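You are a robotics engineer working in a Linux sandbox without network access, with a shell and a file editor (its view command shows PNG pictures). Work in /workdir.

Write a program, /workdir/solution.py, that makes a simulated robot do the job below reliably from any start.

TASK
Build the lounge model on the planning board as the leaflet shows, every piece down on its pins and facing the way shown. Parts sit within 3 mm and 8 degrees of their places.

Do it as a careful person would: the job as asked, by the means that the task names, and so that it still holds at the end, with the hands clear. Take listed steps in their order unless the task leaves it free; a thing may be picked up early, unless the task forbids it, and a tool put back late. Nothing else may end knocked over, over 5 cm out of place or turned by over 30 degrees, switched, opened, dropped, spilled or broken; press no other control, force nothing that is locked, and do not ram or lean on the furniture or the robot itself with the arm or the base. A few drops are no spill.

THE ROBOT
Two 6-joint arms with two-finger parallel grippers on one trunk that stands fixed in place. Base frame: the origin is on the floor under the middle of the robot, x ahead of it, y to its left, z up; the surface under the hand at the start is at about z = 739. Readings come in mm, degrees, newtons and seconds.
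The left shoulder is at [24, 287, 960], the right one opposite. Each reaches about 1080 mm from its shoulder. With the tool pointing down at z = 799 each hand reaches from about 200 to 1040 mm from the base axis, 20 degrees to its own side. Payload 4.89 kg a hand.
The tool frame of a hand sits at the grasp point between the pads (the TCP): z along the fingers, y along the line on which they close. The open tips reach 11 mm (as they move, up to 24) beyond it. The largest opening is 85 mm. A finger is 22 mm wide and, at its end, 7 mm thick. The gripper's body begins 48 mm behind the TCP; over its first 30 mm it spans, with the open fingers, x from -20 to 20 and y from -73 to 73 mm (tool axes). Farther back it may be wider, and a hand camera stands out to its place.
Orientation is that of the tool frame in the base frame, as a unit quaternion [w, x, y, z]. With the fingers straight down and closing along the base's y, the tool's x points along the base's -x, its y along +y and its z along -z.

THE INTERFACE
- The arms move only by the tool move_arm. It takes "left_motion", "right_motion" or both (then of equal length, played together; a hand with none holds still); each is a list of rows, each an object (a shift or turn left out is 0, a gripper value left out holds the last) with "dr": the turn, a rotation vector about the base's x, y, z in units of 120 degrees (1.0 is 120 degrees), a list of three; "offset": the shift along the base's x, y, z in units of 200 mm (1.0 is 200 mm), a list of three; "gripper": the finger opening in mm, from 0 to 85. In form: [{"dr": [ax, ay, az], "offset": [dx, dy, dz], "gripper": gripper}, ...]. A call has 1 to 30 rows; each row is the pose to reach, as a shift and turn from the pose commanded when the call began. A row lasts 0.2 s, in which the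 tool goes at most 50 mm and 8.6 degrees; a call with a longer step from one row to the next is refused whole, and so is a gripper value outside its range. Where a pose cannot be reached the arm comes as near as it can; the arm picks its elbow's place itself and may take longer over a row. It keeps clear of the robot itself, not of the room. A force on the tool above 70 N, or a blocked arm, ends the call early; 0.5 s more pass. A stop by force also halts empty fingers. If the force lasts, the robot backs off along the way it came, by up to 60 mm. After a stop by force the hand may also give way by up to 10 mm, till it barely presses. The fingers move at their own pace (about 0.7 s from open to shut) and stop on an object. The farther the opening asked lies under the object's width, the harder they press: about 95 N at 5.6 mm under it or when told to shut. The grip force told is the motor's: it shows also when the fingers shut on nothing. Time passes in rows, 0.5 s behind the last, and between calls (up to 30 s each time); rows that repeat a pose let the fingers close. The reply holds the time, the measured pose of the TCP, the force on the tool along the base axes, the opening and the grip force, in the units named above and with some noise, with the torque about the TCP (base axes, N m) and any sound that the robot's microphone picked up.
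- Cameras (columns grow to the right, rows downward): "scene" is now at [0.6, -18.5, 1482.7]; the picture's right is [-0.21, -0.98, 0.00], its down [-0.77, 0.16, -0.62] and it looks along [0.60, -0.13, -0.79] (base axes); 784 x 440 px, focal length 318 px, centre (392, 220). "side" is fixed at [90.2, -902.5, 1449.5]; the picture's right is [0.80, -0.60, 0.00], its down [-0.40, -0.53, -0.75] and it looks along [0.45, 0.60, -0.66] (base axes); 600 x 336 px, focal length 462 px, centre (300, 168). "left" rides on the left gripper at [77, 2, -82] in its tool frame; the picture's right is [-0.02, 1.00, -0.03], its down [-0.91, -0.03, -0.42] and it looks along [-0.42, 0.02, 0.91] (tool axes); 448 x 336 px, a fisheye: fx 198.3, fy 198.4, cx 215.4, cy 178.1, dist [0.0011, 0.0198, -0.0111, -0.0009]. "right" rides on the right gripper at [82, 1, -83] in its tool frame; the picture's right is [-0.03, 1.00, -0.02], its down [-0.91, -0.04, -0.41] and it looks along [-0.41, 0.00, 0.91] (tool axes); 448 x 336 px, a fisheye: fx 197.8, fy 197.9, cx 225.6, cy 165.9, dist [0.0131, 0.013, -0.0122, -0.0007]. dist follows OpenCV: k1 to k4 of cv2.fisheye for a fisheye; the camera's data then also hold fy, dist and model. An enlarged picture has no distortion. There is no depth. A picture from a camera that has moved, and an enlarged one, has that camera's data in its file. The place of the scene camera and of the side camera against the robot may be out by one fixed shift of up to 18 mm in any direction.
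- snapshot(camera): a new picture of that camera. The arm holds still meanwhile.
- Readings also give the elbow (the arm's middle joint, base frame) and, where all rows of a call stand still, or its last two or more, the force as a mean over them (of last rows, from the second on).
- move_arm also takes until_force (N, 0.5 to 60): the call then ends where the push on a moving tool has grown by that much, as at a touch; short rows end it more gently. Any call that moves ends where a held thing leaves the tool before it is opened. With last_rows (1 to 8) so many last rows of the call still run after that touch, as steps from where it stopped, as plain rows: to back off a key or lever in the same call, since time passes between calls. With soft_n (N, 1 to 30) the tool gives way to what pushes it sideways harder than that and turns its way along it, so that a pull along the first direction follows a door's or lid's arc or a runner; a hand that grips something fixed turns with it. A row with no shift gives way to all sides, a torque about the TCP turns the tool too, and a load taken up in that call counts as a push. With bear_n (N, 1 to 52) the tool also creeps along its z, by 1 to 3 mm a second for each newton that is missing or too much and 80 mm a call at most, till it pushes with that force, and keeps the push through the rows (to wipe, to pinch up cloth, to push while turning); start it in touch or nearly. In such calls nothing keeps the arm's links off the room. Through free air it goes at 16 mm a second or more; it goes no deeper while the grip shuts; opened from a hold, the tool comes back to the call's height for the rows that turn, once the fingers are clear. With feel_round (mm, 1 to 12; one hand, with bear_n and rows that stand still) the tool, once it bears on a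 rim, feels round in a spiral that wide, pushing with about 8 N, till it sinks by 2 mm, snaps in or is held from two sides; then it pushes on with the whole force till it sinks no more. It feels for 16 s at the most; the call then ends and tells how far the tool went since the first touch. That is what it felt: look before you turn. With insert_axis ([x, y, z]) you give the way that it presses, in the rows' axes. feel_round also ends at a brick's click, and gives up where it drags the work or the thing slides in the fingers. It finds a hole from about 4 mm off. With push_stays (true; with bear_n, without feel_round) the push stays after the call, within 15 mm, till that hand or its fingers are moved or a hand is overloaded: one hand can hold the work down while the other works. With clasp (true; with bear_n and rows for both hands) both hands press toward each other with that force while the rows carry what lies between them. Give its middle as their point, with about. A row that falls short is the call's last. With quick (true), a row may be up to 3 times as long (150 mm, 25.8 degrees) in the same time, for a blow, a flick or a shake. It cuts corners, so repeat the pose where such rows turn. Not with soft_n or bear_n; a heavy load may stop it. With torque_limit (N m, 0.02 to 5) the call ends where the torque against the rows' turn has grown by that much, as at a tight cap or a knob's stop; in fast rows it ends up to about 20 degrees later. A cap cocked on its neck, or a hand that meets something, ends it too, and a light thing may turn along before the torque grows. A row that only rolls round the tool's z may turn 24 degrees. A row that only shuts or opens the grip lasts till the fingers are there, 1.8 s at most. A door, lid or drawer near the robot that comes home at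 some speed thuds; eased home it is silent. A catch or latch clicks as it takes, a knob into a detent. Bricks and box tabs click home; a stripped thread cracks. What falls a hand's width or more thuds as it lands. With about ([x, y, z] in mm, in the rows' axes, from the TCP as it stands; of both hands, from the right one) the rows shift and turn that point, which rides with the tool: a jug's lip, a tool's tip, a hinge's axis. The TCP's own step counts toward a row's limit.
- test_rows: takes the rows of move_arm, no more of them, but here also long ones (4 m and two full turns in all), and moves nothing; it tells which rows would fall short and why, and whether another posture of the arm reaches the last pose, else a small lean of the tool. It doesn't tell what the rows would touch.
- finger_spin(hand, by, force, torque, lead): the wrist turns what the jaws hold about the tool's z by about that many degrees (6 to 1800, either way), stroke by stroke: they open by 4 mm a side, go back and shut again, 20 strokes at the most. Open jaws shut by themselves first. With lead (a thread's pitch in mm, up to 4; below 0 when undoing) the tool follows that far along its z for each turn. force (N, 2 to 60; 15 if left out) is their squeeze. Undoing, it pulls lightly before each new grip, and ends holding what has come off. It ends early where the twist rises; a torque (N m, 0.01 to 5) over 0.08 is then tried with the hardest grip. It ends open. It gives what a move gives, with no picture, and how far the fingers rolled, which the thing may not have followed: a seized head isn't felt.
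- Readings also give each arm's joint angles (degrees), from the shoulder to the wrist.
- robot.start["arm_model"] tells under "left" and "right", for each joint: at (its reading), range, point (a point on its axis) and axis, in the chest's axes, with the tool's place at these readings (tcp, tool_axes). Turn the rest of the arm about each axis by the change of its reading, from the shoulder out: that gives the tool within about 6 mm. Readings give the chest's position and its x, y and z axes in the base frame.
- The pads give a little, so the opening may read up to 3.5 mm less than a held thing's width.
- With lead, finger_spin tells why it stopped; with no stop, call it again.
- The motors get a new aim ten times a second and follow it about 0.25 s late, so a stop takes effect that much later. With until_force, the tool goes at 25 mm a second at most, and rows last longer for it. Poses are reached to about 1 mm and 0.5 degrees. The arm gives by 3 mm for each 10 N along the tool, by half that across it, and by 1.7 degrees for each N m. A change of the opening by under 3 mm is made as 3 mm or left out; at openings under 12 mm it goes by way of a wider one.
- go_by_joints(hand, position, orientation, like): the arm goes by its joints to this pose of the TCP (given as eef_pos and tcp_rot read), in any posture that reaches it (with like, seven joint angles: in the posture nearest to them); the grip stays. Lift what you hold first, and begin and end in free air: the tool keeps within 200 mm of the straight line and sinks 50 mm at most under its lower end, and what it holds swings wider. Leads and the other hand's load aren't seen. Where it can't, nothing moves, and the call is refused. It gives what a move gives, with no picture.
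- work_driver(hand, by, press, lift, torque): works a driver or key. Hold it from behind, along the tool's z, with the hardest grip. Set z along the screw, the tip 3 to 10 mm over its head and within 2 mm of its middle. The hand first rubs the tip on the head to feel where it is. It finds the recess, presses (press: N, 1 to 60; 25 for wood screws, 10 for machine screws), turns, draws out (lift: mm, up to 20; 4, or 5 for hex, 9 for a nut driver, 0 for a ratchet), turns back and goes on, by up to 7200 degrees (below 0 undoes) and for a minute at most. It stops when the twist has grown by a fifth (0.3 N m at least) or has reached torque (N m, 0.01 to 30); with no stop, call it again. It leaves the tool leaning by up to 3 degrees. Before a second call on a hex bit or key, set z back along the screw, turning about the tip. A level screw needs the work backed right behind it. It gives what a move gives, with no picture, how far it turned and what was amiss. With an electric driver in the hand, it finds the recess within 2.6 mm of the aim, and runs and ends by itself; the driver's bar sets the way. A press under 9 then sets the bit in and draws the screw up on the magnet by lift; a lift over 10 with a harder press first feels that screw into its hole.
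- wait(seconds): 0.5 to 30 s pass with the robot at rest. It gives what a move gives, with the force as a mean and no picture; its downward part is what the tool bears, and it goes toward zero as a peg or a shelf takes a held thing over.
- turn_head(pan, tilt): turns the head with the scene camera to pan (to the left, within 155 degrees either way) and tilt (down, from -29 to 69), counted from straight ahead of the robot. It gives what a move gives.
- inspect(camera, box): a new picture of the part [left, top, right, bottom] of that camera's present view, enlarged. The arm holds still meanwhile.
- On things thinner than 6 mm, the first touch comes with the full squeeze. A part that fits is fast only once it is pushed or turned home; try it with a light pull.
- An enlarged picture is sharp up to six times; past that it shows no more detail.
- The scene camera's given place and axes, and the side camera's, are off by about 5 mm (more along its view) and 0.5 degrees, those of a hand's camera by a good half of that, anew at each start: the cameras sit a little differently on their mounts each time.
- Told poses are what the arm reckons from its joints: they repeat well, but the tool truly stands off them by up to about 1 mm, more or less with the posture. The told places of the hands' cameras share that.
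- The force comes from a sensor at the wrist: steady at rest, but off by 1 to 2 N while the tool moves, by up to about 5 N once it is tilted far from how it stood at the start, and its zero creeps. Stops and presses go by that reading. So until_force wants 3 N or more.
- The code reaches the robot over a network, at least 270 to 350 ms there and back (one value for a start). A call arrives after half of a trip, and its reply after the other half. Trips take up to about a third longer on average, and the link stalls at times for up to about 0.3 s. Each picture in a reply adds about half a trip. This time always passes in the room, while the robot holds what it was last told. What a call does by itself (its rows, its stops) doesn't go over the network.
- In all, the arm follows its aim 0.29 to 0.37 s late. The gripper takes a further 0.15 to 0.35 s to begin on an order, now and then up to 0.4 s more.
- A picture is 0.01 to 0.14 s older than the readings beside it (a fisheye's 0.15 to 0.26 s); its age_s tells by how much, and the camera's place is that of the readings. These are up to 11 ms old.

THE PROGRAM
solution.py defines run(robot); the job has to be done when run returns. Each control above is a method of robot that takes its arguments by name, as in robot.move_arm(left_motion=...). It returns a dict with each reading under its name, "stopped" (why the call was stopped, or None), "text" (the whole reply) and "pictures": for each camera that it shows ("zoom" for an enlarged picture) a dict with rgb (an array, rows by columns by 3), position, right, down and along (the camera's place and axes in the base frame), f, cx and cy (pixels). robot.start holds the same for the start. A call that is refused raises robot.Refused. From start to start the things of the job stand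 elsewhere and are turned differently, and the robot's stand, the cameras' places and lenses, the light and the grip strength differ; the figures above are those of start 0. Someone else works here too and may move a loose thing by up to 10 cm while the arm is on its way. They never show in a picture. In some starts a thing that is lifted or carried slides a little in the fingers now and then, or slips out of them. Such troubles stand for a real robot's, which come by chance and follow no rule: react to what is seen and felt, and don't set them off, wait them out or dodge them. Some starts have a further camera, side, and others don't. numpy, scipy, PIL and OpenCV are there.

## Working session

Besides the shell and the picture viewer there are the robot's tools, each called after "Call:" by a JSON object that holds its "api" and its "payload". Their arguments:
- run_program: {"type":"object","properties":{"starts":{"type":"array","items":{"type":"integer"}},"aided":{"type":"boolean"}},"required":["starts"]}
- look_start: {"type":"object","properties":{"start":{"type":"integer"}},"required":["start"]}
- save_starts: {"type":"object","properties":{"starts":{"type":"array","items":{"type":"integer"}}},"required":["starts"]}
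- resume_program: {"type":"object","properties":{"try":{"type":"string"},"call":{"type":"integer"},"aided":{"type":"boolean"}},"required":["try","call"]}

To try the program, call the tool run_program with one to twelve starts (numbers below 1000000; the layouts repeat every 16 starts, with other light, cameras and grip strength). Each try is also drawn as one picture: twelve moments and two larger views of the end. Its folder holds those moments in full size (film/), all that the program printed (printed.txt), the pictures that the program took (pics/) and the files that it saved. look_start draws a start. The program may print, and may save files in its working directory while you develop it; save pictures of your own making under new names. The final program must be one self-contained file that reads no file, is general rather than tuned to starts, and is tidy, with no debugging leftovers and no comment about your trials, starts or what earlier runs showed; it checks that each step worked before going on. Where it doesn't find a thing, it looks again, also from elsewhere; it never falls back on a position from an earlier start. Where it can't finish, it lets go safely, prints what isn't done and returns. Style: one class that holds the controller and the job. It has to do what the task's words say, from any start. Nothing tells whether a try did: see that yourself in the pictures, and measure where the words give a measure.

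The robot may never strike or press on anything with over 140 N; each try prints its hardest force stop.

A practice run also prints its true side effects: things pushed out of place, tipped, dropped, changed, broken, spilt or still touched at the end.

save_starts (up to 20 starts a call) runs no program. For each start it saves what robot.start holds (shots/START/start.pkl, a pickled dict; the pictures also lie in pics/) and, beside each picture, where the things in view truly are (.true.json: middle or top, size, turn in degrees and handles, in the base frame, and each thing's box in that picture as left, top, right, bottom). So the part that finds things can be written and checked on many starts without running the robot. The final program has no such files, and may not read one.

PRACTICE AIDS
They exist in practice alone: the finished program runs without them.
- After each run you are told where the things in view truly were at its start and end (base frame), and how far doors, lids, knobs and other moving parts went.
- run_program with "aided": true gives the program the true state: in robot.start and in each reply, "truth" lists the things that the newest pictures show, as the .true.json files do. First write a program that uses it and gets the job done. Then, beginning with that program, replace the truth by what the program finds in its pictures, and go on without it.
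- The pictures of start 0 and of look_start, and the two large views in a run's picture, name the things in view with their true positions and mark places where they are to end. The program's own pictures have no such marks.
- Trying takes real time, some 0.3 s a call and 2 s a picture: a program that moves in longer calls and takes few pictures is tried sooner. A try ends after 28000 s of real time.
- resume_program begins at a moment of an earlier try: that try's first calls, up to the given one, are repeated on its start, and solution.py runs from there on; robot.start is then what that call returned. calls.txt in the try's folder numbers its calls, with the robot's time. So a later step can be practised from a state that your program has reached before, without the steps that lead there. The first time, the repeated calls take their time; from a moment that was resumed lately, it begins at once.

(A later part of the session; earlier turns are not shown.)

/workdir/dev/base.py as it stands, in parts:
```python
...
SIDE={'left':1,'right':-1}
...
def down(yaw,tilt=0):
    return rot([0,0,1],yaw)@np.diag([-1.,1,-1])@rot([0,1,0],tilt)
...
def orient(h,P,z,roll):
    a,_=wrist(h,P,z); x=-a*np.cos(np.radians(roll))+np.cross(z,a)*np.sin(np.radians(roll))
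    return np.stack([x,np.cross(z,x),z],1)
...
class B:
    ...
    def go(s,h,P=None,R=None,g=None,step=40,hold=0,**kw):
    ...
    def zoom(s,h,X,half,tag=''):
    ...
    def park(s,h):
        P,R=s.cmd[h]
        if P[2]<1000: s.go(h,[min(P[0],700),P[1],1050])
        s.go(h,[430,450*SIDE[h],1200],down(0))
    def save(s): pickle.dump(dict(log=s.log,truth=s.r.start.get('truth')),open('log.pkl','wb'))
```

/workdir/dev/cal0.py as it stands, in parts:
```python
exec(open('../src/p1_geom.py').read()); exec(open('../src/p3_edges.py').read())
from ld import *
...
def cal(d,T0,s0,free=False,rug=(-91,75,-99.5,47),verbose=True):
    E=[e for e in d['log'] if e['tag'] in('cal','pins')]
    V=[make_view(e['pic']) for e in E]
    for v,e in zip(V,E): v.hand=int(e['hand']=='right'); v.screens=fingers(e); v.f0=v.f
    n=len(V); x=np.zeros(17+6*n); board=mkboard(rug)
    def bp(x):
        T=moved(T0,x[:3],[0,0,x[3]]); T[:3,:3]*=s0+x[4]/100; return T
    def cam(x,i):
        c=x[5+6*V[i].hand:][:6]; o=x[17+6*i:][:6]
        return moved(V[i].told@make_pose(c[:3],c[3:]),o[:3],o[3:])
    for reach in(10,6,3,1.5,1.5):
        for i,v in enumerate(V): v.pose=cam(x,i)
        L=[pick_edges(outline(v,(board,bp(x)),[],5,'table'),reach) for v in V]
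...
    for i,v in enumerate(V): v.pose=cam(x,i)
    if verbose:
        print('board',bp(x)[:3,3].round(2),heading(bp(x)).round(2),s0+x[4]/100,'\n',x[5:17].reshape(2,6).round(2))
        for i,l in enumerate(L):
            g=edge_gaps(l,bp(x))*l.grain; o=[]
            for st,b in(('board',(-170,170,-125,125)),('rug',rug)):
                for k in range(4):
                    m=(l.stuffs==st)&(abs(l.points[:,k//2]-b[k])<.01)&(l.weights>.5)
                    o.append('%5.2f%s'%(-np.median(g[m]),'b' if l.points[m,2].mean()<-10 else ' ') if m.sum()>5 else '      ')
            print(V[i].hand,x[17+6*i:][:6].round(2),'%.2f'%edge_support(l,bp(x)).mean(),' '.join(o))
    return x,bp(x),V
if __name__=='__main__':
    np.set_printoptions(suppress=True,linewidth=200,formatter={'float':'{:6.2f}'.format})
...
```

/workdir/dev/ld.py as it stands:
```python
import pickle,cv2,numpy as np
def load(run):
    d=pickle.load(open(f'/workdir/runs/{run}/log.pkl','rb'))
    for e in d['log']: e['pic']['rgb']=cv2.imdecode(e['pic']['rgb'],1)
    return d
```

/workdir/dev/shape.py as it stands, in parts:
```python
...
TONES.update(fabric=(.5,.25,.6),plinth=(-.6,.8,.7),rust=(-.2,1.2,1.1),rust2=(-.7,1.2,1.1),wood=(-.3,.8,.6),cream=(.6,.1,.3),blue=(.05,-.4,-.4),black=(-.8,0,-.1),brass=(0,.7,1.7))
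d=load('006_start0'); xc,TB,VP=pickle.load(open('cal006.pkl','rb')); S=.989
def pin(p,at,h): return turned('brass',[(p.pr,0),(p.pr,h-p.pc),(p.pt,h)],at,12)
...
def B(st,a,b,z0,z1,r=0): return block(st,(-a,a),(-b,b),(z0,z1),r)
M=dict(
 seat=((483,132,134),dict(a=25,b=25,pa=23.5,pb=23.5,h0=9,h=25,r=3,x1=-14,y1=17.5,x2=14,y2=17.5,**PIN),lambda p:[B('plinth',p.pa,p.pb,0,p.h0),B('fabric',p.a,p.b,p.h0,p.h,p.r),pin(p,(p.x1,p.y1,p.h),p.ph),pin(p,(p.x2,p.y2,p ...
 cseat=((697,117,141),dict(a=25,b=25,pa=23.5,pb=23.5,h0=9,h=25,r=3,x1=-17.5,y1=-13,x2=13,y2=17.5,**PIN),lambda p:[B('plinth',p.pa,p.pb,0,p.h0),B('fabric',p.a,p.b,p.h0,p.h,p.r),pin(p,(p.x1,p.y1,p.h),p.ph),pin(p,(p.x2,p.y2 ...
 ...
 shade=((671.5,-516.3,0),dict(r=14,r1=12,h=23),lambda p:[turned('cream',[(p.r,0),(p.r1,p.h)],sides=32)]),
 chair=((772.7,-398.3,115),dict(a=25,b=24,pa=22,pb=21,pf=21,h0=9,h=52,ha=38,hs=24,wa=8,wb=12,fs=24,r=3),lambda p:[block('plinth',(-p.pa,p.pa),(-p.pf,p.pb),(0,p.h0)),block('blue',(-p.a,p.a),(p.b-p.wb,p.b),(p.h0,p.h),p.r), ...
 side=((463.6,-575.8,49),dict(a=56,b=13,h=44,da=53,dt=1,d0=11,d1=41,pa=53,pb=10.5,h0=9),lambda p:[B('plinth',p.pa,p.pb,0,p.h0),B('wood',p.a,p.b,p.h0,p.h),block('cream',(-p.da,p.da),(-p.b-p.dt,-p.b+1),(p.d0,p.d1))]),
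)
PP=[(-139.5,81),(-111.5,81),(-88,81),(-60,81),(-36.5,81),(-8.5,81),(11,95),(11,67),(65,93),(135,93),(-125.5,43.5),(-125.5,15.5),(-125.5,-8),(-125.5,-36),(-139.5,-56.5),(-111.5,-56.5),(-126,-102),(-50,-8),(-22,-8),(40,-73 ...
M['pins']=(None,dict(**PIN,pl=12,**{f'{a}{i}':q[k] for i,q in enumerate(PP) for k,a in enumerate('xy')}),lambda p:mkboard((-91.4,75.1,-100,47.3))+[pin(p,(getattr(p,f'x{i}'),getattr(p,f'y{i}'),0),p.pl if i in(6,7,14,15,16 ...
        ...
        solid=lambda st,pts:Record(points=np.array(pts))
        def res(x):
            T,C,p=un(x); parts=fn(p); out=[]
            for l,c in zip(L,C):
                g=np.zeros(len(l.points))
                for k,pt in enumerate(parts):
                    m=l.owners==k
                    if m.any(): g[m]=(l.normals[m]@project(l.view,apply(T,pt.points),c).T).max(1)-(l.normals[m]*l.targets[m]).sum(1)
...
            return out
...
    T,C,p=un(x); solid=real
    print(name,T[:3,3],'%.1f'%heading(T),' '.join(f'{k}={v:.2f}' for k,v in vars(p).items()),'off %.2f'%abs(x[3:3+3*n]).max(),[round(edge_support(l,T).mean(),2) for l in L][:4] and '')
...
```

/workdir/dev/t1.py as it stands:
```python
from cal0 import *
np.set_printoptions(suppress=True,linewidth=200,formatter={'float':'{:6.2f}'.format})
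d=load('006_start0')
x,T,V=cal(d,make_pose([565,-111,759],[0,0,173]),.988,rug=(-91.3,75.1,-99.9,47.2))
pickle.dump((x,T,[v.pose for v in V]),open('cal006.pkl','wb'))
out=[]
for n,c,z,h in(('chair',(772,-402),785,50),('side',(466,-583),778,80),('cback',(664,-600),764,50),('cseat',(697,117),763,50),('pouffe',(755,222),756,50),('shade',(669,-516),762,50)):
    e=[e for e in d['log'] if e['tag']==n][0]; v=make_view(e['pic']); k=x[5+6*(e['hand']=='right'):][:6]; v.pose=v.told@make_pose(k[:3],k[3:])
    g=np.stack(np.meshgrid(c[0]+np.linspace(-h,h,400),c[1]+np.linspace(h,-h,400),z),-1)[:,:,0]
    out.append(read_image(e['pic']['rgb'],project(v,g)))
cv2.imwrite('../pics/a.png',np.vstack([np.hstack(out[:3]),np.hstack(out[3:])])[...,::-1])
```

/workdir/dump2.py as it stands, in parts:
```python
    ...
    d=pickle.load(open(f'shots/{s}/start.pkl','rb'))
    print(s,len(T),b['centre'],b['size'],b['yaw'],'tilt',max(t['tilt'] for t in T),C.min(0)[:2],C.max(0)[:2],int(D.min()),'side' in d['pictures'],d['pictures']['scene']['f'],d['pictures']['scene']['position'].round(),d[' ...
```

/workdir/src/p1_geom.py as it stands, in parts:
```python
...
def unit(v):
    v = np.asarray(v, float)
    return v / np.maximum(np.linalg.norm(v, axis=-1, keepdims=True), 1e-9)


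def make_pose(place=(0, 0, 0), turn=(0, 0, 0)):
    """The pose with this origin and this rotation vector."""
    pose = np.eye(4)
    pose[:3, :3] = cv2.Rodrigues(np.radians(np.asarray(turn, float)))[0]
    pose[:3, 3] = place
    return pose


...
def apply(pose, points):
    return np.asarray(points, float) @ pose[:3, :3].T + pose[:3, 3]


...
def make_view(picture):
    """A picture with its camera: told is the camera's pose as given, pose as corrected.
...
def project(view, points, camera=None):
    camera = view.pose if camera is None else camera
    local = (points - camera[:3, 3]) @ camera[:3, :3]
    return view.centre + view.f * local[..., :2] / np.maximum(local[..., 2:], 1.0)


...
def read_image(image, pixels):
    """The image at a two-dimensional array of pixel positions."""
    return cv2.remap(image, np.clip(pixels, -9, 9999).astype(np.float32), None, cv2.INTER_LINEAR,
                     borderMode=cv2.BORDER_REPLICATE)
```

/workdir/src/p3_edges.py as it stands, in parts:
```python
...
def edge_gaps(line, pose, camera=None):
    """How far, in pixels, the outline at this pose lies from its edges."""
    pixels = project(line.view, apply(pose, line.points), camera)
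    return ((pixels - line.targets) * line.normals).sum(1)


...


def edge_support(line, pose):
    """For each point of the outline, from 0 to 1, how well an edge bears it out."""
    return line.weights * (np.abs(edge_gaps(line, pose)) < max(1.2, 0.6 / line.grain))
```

View /workdir/pics/a.png

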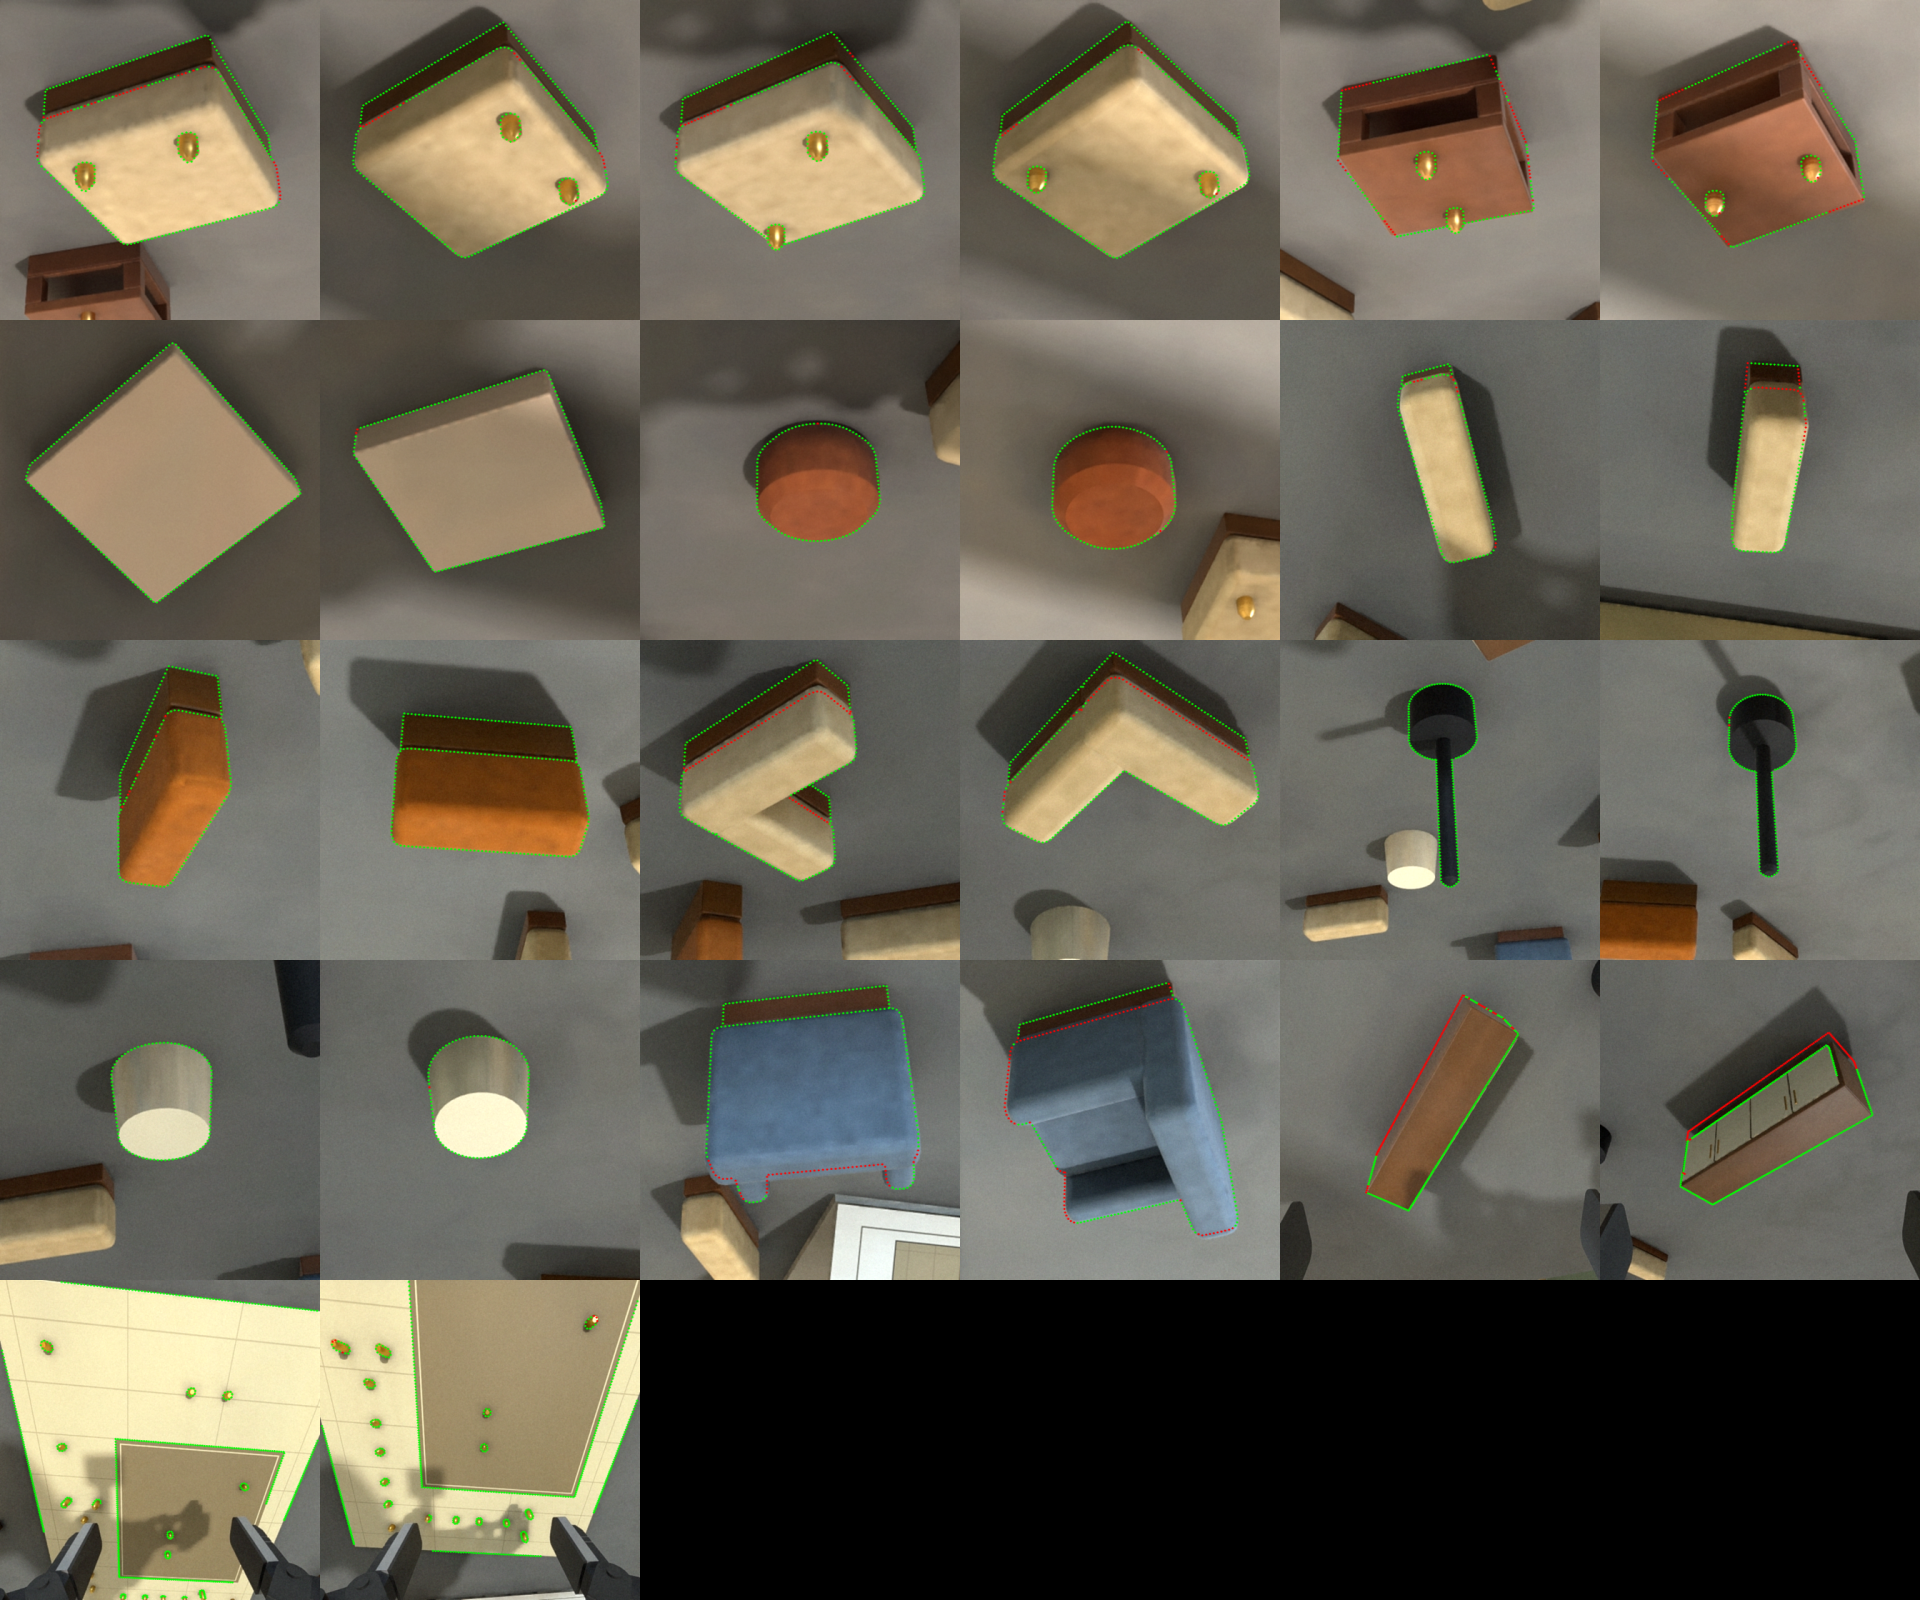

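```bash
cd /workdir; python3 - <<'E'
p='src/p3_edges.py'; s=open(p).read()
a=s.index('def edge_errors('); b=s.index('def edge_support(')
s=s[:a]+'''def close_gaps(gaps, lines, reach, values, leeway):
    """Adjusts the values so that gaps(values), one array for each outline, become small.
    Stray edges count little, and each value is drawn to zero according to its leeway."""
    weights = np.concatenate([line.weights for line in lines])
    scatter = np.concatenate([np.full(len(line.weights), max(0.7, 0.15 * reach / line.grain))
                              for line in lines])
    errors = np.concatenate(gaps(values)) / scatter
    slopes = np.stack([(np.concatenate(gaps(values + 0.01 * step)) / scatter - errors) / 0.01
                       for step in np.eye(len(values))], 1)
    pull = np.asarray(leeway, float) ** -2
    change = np.zeros(len(values))
    for slack in (6, 4, 3, 2, 1.5, 1, 1, 1):
        weighted = slopes.T * weights / (1 + ((errors + slopes @ change) / slack) ** 2)
        change = -np.linalg.solve(weighted @ slopes + np.diag(pull), weighted @ errors + pull * values)
    return values + change


'''+s[b:]
open(p,'w').write(s)
p='dev/cal0.py'; s=open(p).read()
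a=s.index('        def res(x)'); b=s.index('    for i,v in enumerate(V): v.pose=cam(x,i)\n    if verbose')
s=s[:a]+'''        x=close_gaps(lambda x:[edge_gaps(l,bp(x),cam(x,i)) for i,l in enumerate(L)],L,reach,x,[50]*5+[3,3,3,.3,.3,.3]*2+[.4,.4,.4,.03,.03,.03]*n)
'''+s[b:]
open(p,'w').write(s)
p='dev/shape.py'; s=open(p).read()
s=s.replace("out=[x[:3]/5,x[3:3+3*n]/.15,(x[3+3*n:]-q0)/1.5]","out=[]").replace("g/=max(.7,.2*reach/l.grain); out.append(.6*np.sign(g)*np.sqrt(l.weights*np.log1p(g*g)))","out.append(g)").replace("return np.concatenate(out)","return out")
a=s.index("        if at: x=least"); b=s.index("    T,C,p=un(x); solid=real")
s=s[:a]+"        z=np.r_[np.zeros(3+3*n),q0]; x=z+close_gaps(lambda y:res(y+z),L,reach,x-z,[5 if at else .001]*3+[.2]*3*n+[2]*len(q0))\n"+s[b:]
s=s.replace("dict(a=56,b=13,h=38,da=54,dt=1,d0=4,d1=36),lambda p:[B('wood',p.a,p.b,0,p.h),","dict(a=56,b=13,h=44,da=53,dt=1,d0=11,d1=41,pa=53,pb=10.5,h0=9),lambda p:[B('plinth',p.pa,p.pb,0,p.h0),B('wood',p.a,p.b,p.h0,p.h),")
s=s.replace("dict(a=25,b=25,pa=24,pb=24,pf=24,h0=10,h=48,ha=38,hs=24,wa=8,wb=12,fs=25,r=3)","dict(a=25,b=24,pa=22,pb=21,pf=21,h0=9,h=52,ha=38,hs=24,wa=8,wb=12,fs=24,r=3)").replace("h0=10,h=24","h0=9,h=25").replace("h0=10,h=25","h0=9,h=25").replace("pa=24,pb=24","pa=23.5,pb=23.5").replace("(-125,-100)","(-126,-102)").replace("h=22,x1","h=23,x1").replace("pl=14","pl=12")
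open(p,'w').write(s)
E
cd dev; python3 t1.py | head -4; time python3 shape.py
```

```text
board [564.79 -111.26 759.00] 173.31 0.9903382042164335 
 [[ -0.96  -0.81  -1.19  -0.15   0.01  -0.54]
 [ -0.88   5.41  -0.63   0.28  -0.15   0.20]]
0 [  0.00  -0.09  -0.20  -0.01   0.01  -0.01] 1.00 -0.14   0.00  -0.09  -0.08   0.37   0.04   0.16   0.21 
seat [483.61 132.13 739.25] 134.7 a=25.07 b=25.03 pa=23.83 pb=23.84 h0=7.82 h=25.01 r=3.52 x1=-13.86 y1=17.69 x2=14.20 y2=17.41 pr=2.44 pc=1.94 pt=1.25 ph=5.69 off 0.48 
cseat [697.72 117.04 739.25] 141.0 a=25.10 b=25.07 pa=23.86 pb=23.82 h0=7.81 h=25.03 r=3.59 x1=-17.58 y1=-13.92 x2=14.14 y2=17.50 pr=2.43 pc=1.96 pt=1.17 ph=5.77 off 0.41 
frame [580.02 143.52 739.25] -141.8 a=20.59 b=20.36 h=23.06 x1=-13.85 y1=0.51 x2=14.11 y2=-0.81 pr=2.42 pc=2.56 pt=1.09 ph=6.00 off 0.33 
top [395.06 348.21 739.25] 30.4 a=26.13 b=26.13 h=10.13 r=1.04 off 0.30 
pouffe [757.15 227.10 739.25] -7.6 r=16.67 r0=14.42 r1=13.07 h0=2.95 h1=16.51 h=20.27 off 0.34 
back [578.26 -321.05 739.25] 91.8 a=24.58 b=7.60 pa=23.44 pb=6.54 h0=6.50 h=24.97 r=3.63 off 0.20 
arm [611.69 -419.17 739.25] 1.2 a=24.90 b=7.90 pa=23.79 pb=7.04 h0=12.77 h=37.76 r=3.25 off 0.30 
cback [663.46 -599.68 739.25] 149.6 a=24.80 w=15.09 e=24.77 i=0.99 h0=6.94 h=25.03 r=3.51 off 0.33 
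lamp [570.83 -533.27 739.25] 10.8 r=12.94 h0=15.96 r1=2.91 r2=1.30 h1=76.61 h=78.14 off 0.25 
shade [671.09 -516.14 739.25] -0.1 r=14.04 r1=12.10 h=20.13 off 0.24 
chair [772.63 -399.01 739.25] 116.1 a=24.97 b=23.49 pa=21.90 pb=21.31 pf=22.32 h0=7.84 h=51.86 ha=36.77 hs=25.50 wa=8.82 wb=11.88 fs=24.63 r=3.37 off 0.28 
side [463.21 -576.30 739.25] 49.3 a=55.73 b=12.80 h=44.07 da=53.20 dt=1.23 d0=11.10 d1=42.95 pa=51.74 pb=10.37 h0=9.44 off 0.26 
pins [564.79 -111.26 759.00] 173.3 pr=2.78 pc=1.10 pt=2.12 ph=5.58 pl=10.40 x0=-139.25 y0=80.15 x1=-111.10 y1=80.26 x2=-87.50 y2=80.13 x3=-59.46 y3=80.18 x4=-35.96 y4=80.12 x5=-7.91 y5=80.13 x6=12.55 y6=94.16 x7=12.57 y7=66.11 x8=65.08 y8=92.10 x9=135.15 y9=92.13 x10=-125.08 y10=42.58 x11=-125.06 y11=14.50 x12=-125.07 y12=-9.05 x13=-125.09 y13=-37.10 x14=-139.37 y14=-57.71 x15=-111.29 y15=-57.63 x16=-125.97 y16=-101.70 x17=-49.06 y17=-8.00 x18=-21.02 y18=-8.02 x19=40.13 y19=-72.23 x20=115.17 y20=-11.05 x21=115.06 y21=-39.09 off 0.24 
real	0m13.072s
user	0m13.095s
sys	0m0.360s
```

```bash
cd /workdir/dev; python3 shape.py chair side frame >/dev/null
```

```text
(no output)
```

View /workdir/pics/a.png

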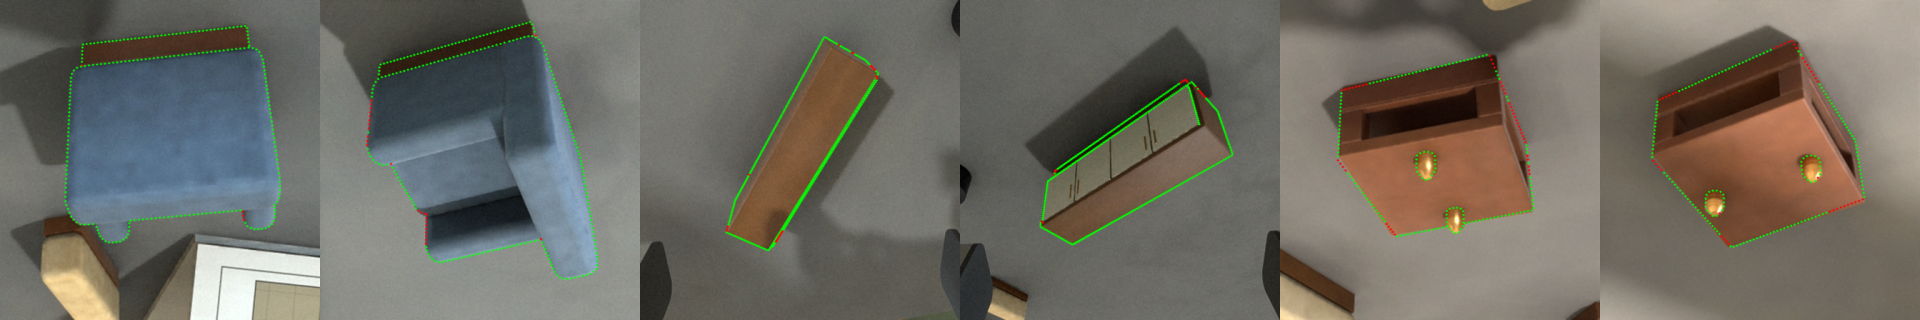

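```bash
cd /workdir/dev; python3 - <<'E'
p='shape.py'; s=open(p).read()
a=s.index("                    if m.any(): g[m]="); b=s.index("                out.append(g)")
s=s[:a]+'''                    if m.any():
                        u=project(l.view,apply(T,pt.points),c); u=u[cv2.convexHull(u.astype(np.float32),returnPoints=False)[:,0]]
                        e=np.roll(u,-1,0)-u; ok=np.linalg.norm(e,axis=1)>1e-3; nn=unit(e[:,::-1]*[1,-1])[ok]
                        g[m]=-(l.targets[m]@nn.T-(nn*u[ok]).sum(1)).max(1)
'''+s[b:]
open(p,'w').write(s)
E
python3 shape.py | grep -v ^pins
```

```text
seat [483.54 132.07 739.25] 134.1 a=25.07 b=25.04 pa=23.94 pb=23.92 h0=7.73 h=24.86 r=3.49 x1=-14.01 y1=17.55 x2=14.06 y2=17.55 pr=2.43 pc=2.02 pt=1.09 ph=5.87 off 0.43 
cseat [697.69 116.99 739.25] 140.8 a=25.10 b=25.07 pa=23.90 pb=23.84 h0=7.78 h=24.97 r=3.57 x1=-17.52 y1=-14.01 x2=14.06 y2=17.56 pr=2.43 pc=2.06 pt=1.02 ph=5.93 off 0.38 
frame [579.90 143.84 739.25] -144.5 a=20.99 b=20.94 h=22.69 x1=-13.92 y1=0.03 x2=14.03 y2=0.02 pr=2.38 pc=2.09 pt=1.05 ph=6.22 off 1.00 
top [394.99 348.18 739.25] 30.4 a=26.14 b=26.13 h=10.13 r=1.04 off 0.36 
pouffe [757.08 227.07 739.25] 1.9 r=16.60 r0=14.22 r1=12.93 h0=3.26 h1=16.76 h=20.59 off 0.33 
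back [578.16 -321.05 739.25] 91.8 a=24.59 b=7.60 pa=23.45 pb=6.54 h0=6.48 h=24.96 r=3.64 off 0.20 
arm [611.67 -419.29 739.25] 1.2 a=24.89 b=7.90 pa=23.79 pb=7.05 h0=12.77 h=37.75 r=3.24 off 0.28 
cback [663.62 -599.67 739.25] 149.5 a=24.79 w=15.10 e=24.78 i=1.01 h0=6.98 h=25.07 r=3.51 off 0.29 
lamp [570.94 -533.30 739.25] -0.5 r=12.95 h0=16.01 r1=2.91 r2=1.37 h1=76.65 h=78.15 off 0.36 
shade [671.08 -516.15 739.25] 0.4 r=14.05 r1=12.09 h=20.14 off 0.26 
chair [772.64 -399.03 739.25] 116.1 a=24.97 b=23.49 pa=21.89 pb=21.30 pf=22.31 h0=7.84 h=51.86 ha=36.77 hs=25.50 wa=8.81 wb=11.89 fs=24.63 r=3.37 off 0.27 
side [463.38 -576.15 739.25] 49.1 a=55.73 b=12.83 h=44.08 da=53.11 dt=1.22 d0=10.99 d1=42.92 pa=51.74 pb=10.44 h0=9.16 off 0.23 
```

```bash
cd /workdir
cat dev/base.py > solution.py; cat >> solution.py <<'E'
def tip(w): return 11+np.sqrt(57.5**2-(w/2-5.6)**2)-44
def run(robot):
    b=B(robot); b.v=False
    for h in SIDE: b.park(h)
    def frame(z,x):
        z=unit(np.array(z,float)); x=np.array(x,float); x=unit(x-z*(x@z)); return np.stack([x,np.cross(z,x),z],1)
    # the right hand looks at the left
    Rv=frame([0,.8,-.6],[0,0,-1])
    b.go('left',[560,150,930],down(0)); b.go('right',np.array([560,-200,1000])-Rv@b.cam['right']['position'],Rv)
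    for yaw,g in((-20,85),(70,85),(70,50),(70,15),(-110,30)):
        b.go('left',None,down(yaw),g=g,hold=5); b.zoom('right',[560,150,1000],110,'hand')
    b.go('left',None,down(-20),g=85); b.zoom('right',[540,150,1100],240,'hand')
    items=dict(left=[('cseat',697.7,117,140.8,49.5,5),('frame',579.9,143.8,-144.5,41.5,4),('top',395,348.2,30.4,51.5,2),('pouffe',757.1,227.1,0,33,3)],
      right=[('back',578.2,-321,91.8,15,5),('arm',611.7,-419.3,1.2,16,12),('cback',663.6-17*np.sin(np.radians(149.5)),-599.7+17*np.cos(np.radians(149.5)),149.5,15,5),('lamp',570.9,-533.3,0,6,35),('chair',772.6,-399,26.1,49.5,12),('shade',671.1,-516.1,0,27,3),('side',463.4,-576.1,49.1,27,12)])
    for h,o in(('left','right'),('right','left')):
        s=SIDE[h]; b.park(o); b.park(h)
        zh=unit(np.array([.45,-.9*s,-.1])); Ph=np.array([540,90*s,1020]); Rv=frame([0,.8*s,-.6],[0,0,-1])
        b.go(o,Ph+220*zh-Rv@b.cam[o]['position'],Rv)
        for n,x,y,yaw,w,gap in items[h]:
            yaw=(yaw+90)%180-90; R=down(yaw); z=739.2+gap+tip(w)
            b.go(h,[x,y,860],R,g=w+12); b.go(h,[x,y,z],step=15); r=b.go(h,g=max(w-6,0),hold=2); print(n,w,r[h+'_grip_width'],r[h+'_grasp_force'],r[h+'_wrist_force'])
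            b.zoom(h,[x,y,755],50,'in_'+n)
            b.go(h,[x,y,900]); b.go(h,Ph,orient(h,Ph,zh,0),hold=2); b.zoom(o,Ph+zh*(z-739.2),70 if n=='side' else 42,n)
            b.go(h,[x,y,900],R); b.go(h,[x,y,z+.5],step=25); b.go(h,g=w+12,hold=2); b.go(h,[x,y,860])
    b.save()
E
```

```text
(no output)
```

Call:
{"api": "run_program", "payload": {"starts": [0], "aided": true}}

```text
start 0: the program ran to its end; ended at 375 s after 150 calls; force stops 0; side effects: none; picture: runs/007_start0/film.png
truly, at the start (base frame, mm): planning board middle [565.0, -111.0, 756.0], turned 173.0 degrees; model seat middle [483.0, 132.0, 755.0], turned 134.0 degrees; model backrest middle [736.0, -537.0, 752.0], turned 123.0 degrees; model seat middle [573.0, 326.0, 755.0], turned 131.0 degrees; model corner backrest middle [664.0, -600.0, 752.0], turned 149.0 degrees; model backrest middle [578.0, -321.0, 752.0], turned 92.0 degrees; model seat middle [916.0, 184.0, 755.0], turned 75.0 degrees; model backrest middle [546.0, -386.0, 752.0], turned 133.0 degrees; model table top middle [395.0, 348.0, 744.0], turned 30.0 degrees; model seat middle [698.0, 267.0, 755.0], turned -93.0 degrees; model backrest middle [868.0, -401.0, 752.0], turned 33.0 degrees; model corner seat middle [697.0, 117.0, 755.0], turned 141.0 degrees; model lamp stand middle [571.0, -534.0, 778.0], turned -76.0 degrees; model armrest middle [765.0, -605.0, 758.0], turned -2.0 degrees; model armrest middle [612.0, -420.0, 758.0], turned 1.0 degrees; model table frame middle [579.0, 144.0, 754.0], turned -145.0 degrees
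truly, at the end (base frame, mm): planning board middle [565.0, -111.0, 756.0], turned 173.0 degrees; model seat middle [483.0, 132.0, 755.0], turned 134.0 degrees; model backrest middle [736.0, -537.0, 752.0], turned 123.0 degrees; model seat middle [573.0, 326.0, 755.0], turned 131.0 degrees; model corner backrest middle [669.0, -593.0, 752.0], turned 147.0 degrees; model backrest middle [579.0, -322.0, 752.0], turned 92.0 degrees; model seat middle [916.0, 184.0, 755.0], turned 75.0 degrees; model backrest middle [546.0, -386.0, 752.0], turned 133.0 degrees; model table top middle [394.0, 349.0, 744.0], turned 30.0 degrees; model seat middle [698.0, 267.0, 755.0], turned -93.0 degrees; model backrest middle [868.0, -401.0, 752.0], turned 33.0 degrees; model corner seat middle [697.0, 117.0, 755.0], turned 141.0 degrees; model lamp stand middle [571.0, -535.0, 778.0], turned -76.0 degrees; model armrest middle [765.0, -605.0, 758.0], turned -2.0 degrees; model armrest middle [612.0, -419.0, 758.0], turned 1.0 degrees; model table frame middle [579.0, 143.0, 754.0], turned -144.0 degrees
cseat 49.5 49.5 58.4 [-1.1, 0.4, 4.1]
frame 41.5 41.6 90.7 [-0.4, -0.6, 0.7]
top 51.5 51.7 72.7 [-0.2, -0.1, 0.2]
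pouffe 33 32.8 56.7 [-0.9, -0.5, 3.6]
back 15 14.7 73.8 [-1.2, 0.0, -0.3]
arm 16 15.6 66.5 [-1.2, 0.5, -0.5]
cback 15 27.3 82.4 [-1.0, -0.8, 8.1]
right to [ 655.  -614.3  900. ] err [  0.13   1.45 -64.  ] [ 0.17  0.19 -0.1 ] F [-1.3, 0.5, -0.9] w 27.3 82.3 stopped in row 3 (right hand): the held thing left the tool; the commanded pose is now the measured one {'stopped in row 3 (right hand)': 'the held thing left the tool; the commanded pose is now the measured one'} j7 -0 0 dt 1.6 real 0.8
lamp 6 5.5 92.9 [-0.8, -0.1, -0.7]
chair 49.5 43.1 0.1 [-1.4, 0.0, -0.3]
shade 27 26.0 56.6 [-0.8, 0.0, -0.6]
side 27 25.5 60.2 [-0.8, 0.0, -0.4]
```

```bash
cd /workdir; cd dev; cat >> ld.py <<'E'
def sheet(L,cols,size,out='a',gain=1.3):
    if np.isscalar(size): size=(size,size)
    L=[cv2.resize(np.clip(i*gain,0,255).astype(np.uint8),size,interpolation=cv2.INTER_AREA) for i in L]
    while len(L)%cols: L.append(L[0]*0)
    cv2.imwrite(f'/workdir/pics/{out}.png',np.vstack([np.hstack(L[i:i+cols]) for i in range(0,len(L),cols)])[...,::-1])
def last(start):
    import glob
    return sorted(glob.glob(f'/workdir/runs/*start{start}'))[-1].split('/')[-1]
E
python3 -c "
from ld import *
d=load(last(0)); print(last(0))
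sheet([e['pic']['rgb'] for e in d['log'] if e['tag']!='hand'],8,235,gain=1.6)
"
```

```text
007_start0
```

View /workdir/pics/a.png

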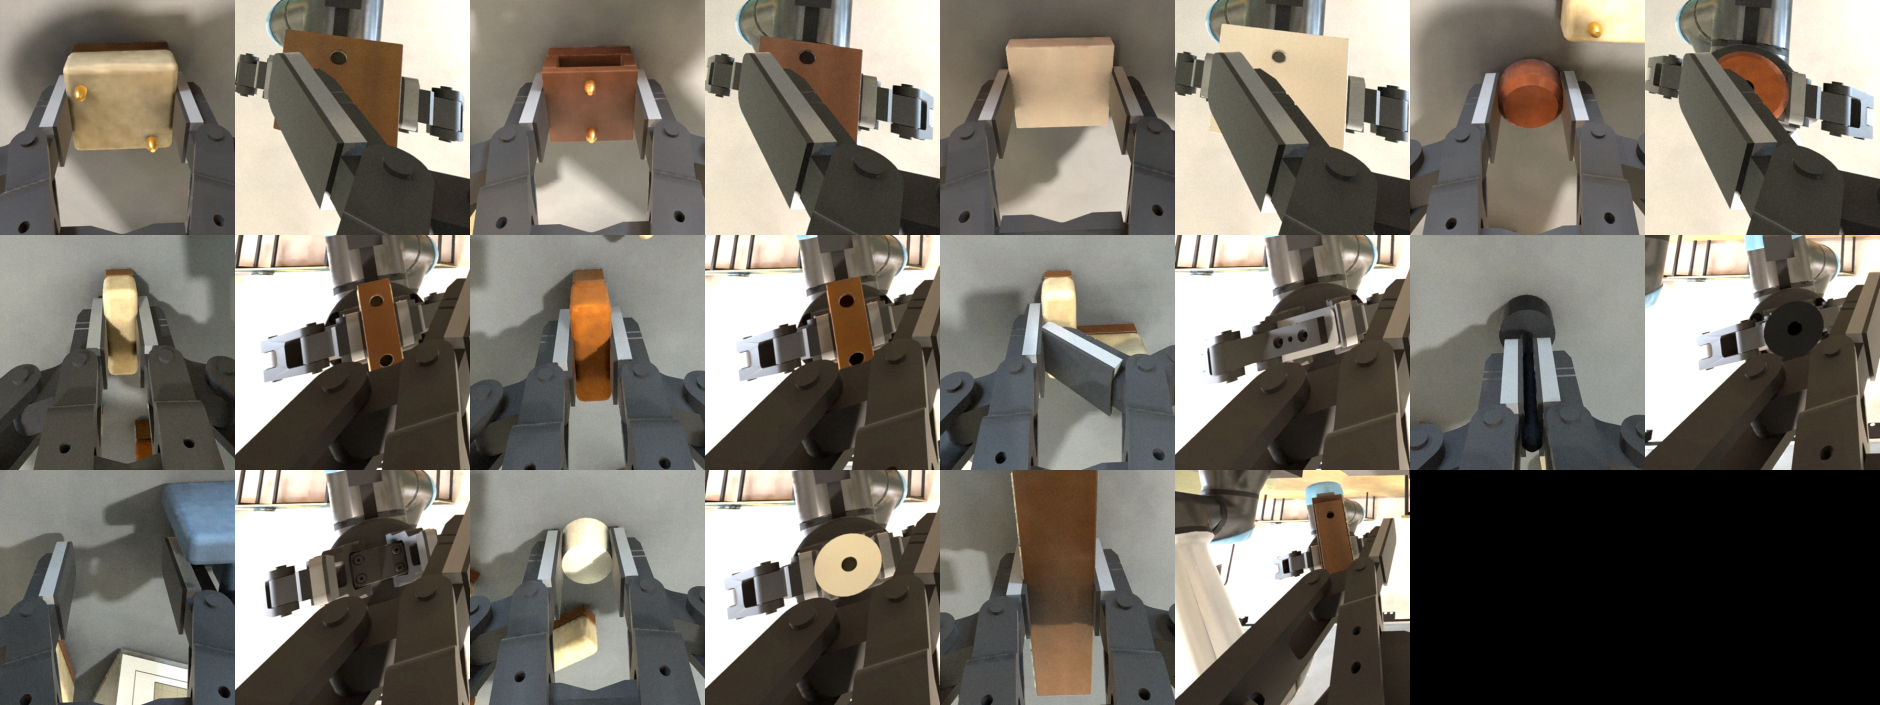

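```bash
cd /workdir
cd dev; cat > t2.py <<'E'
exec(open('cal0.py').read().split("if __name__")[0])
d=load('007_start0'); xc,TB,VP=pickle.load(open('cal006.pkl','rb'))
out=[]
for k,e in enumerate([e for e in d['log'] if e['tag']=='hand']):
    v=make_view(e['pic']); v.pose=v.told@make_pose(*xc[11:17].reshape(2,3))
    q=e['read']['left_tcp_rot']; T=np.eye(4); T[:3,:3]=Rotation.from_quat(q,scalar_first=True).as_matrix(); T[:3,3]=e['read']['left_eef_pos']
    h=120 if k<5 else 240
    a,z=np.meshgrid(np.linspace(-h,h,600),np.linspace(40-2*h,40,600)); ax=0 if k in(0,5) else 1
    g=np.zeros((600,600,3)); g[...,ax]=a; g[...,2]=z
    im=(255*(read_image(e['pic']['rgb'],project(v,apply(T,g)))/255)**.6).astype(np.uint8)
    for i in range(0,600,50):
        im[i,::4]=(255,255,0); im[::4,i]=(255,255,0)
        cv2.putText(im,'%d'%round(a[0,i]),(i+2,12),0,.4,(255,0,0)); cv2.putText(im,'%d'%round(z[i,0]),(2,i+12),0,.4,(255,0,0))
    out.append(im)
sheet(out,3,600,gain=1)
E
python3 t2.py
```

```text
(no output)
```

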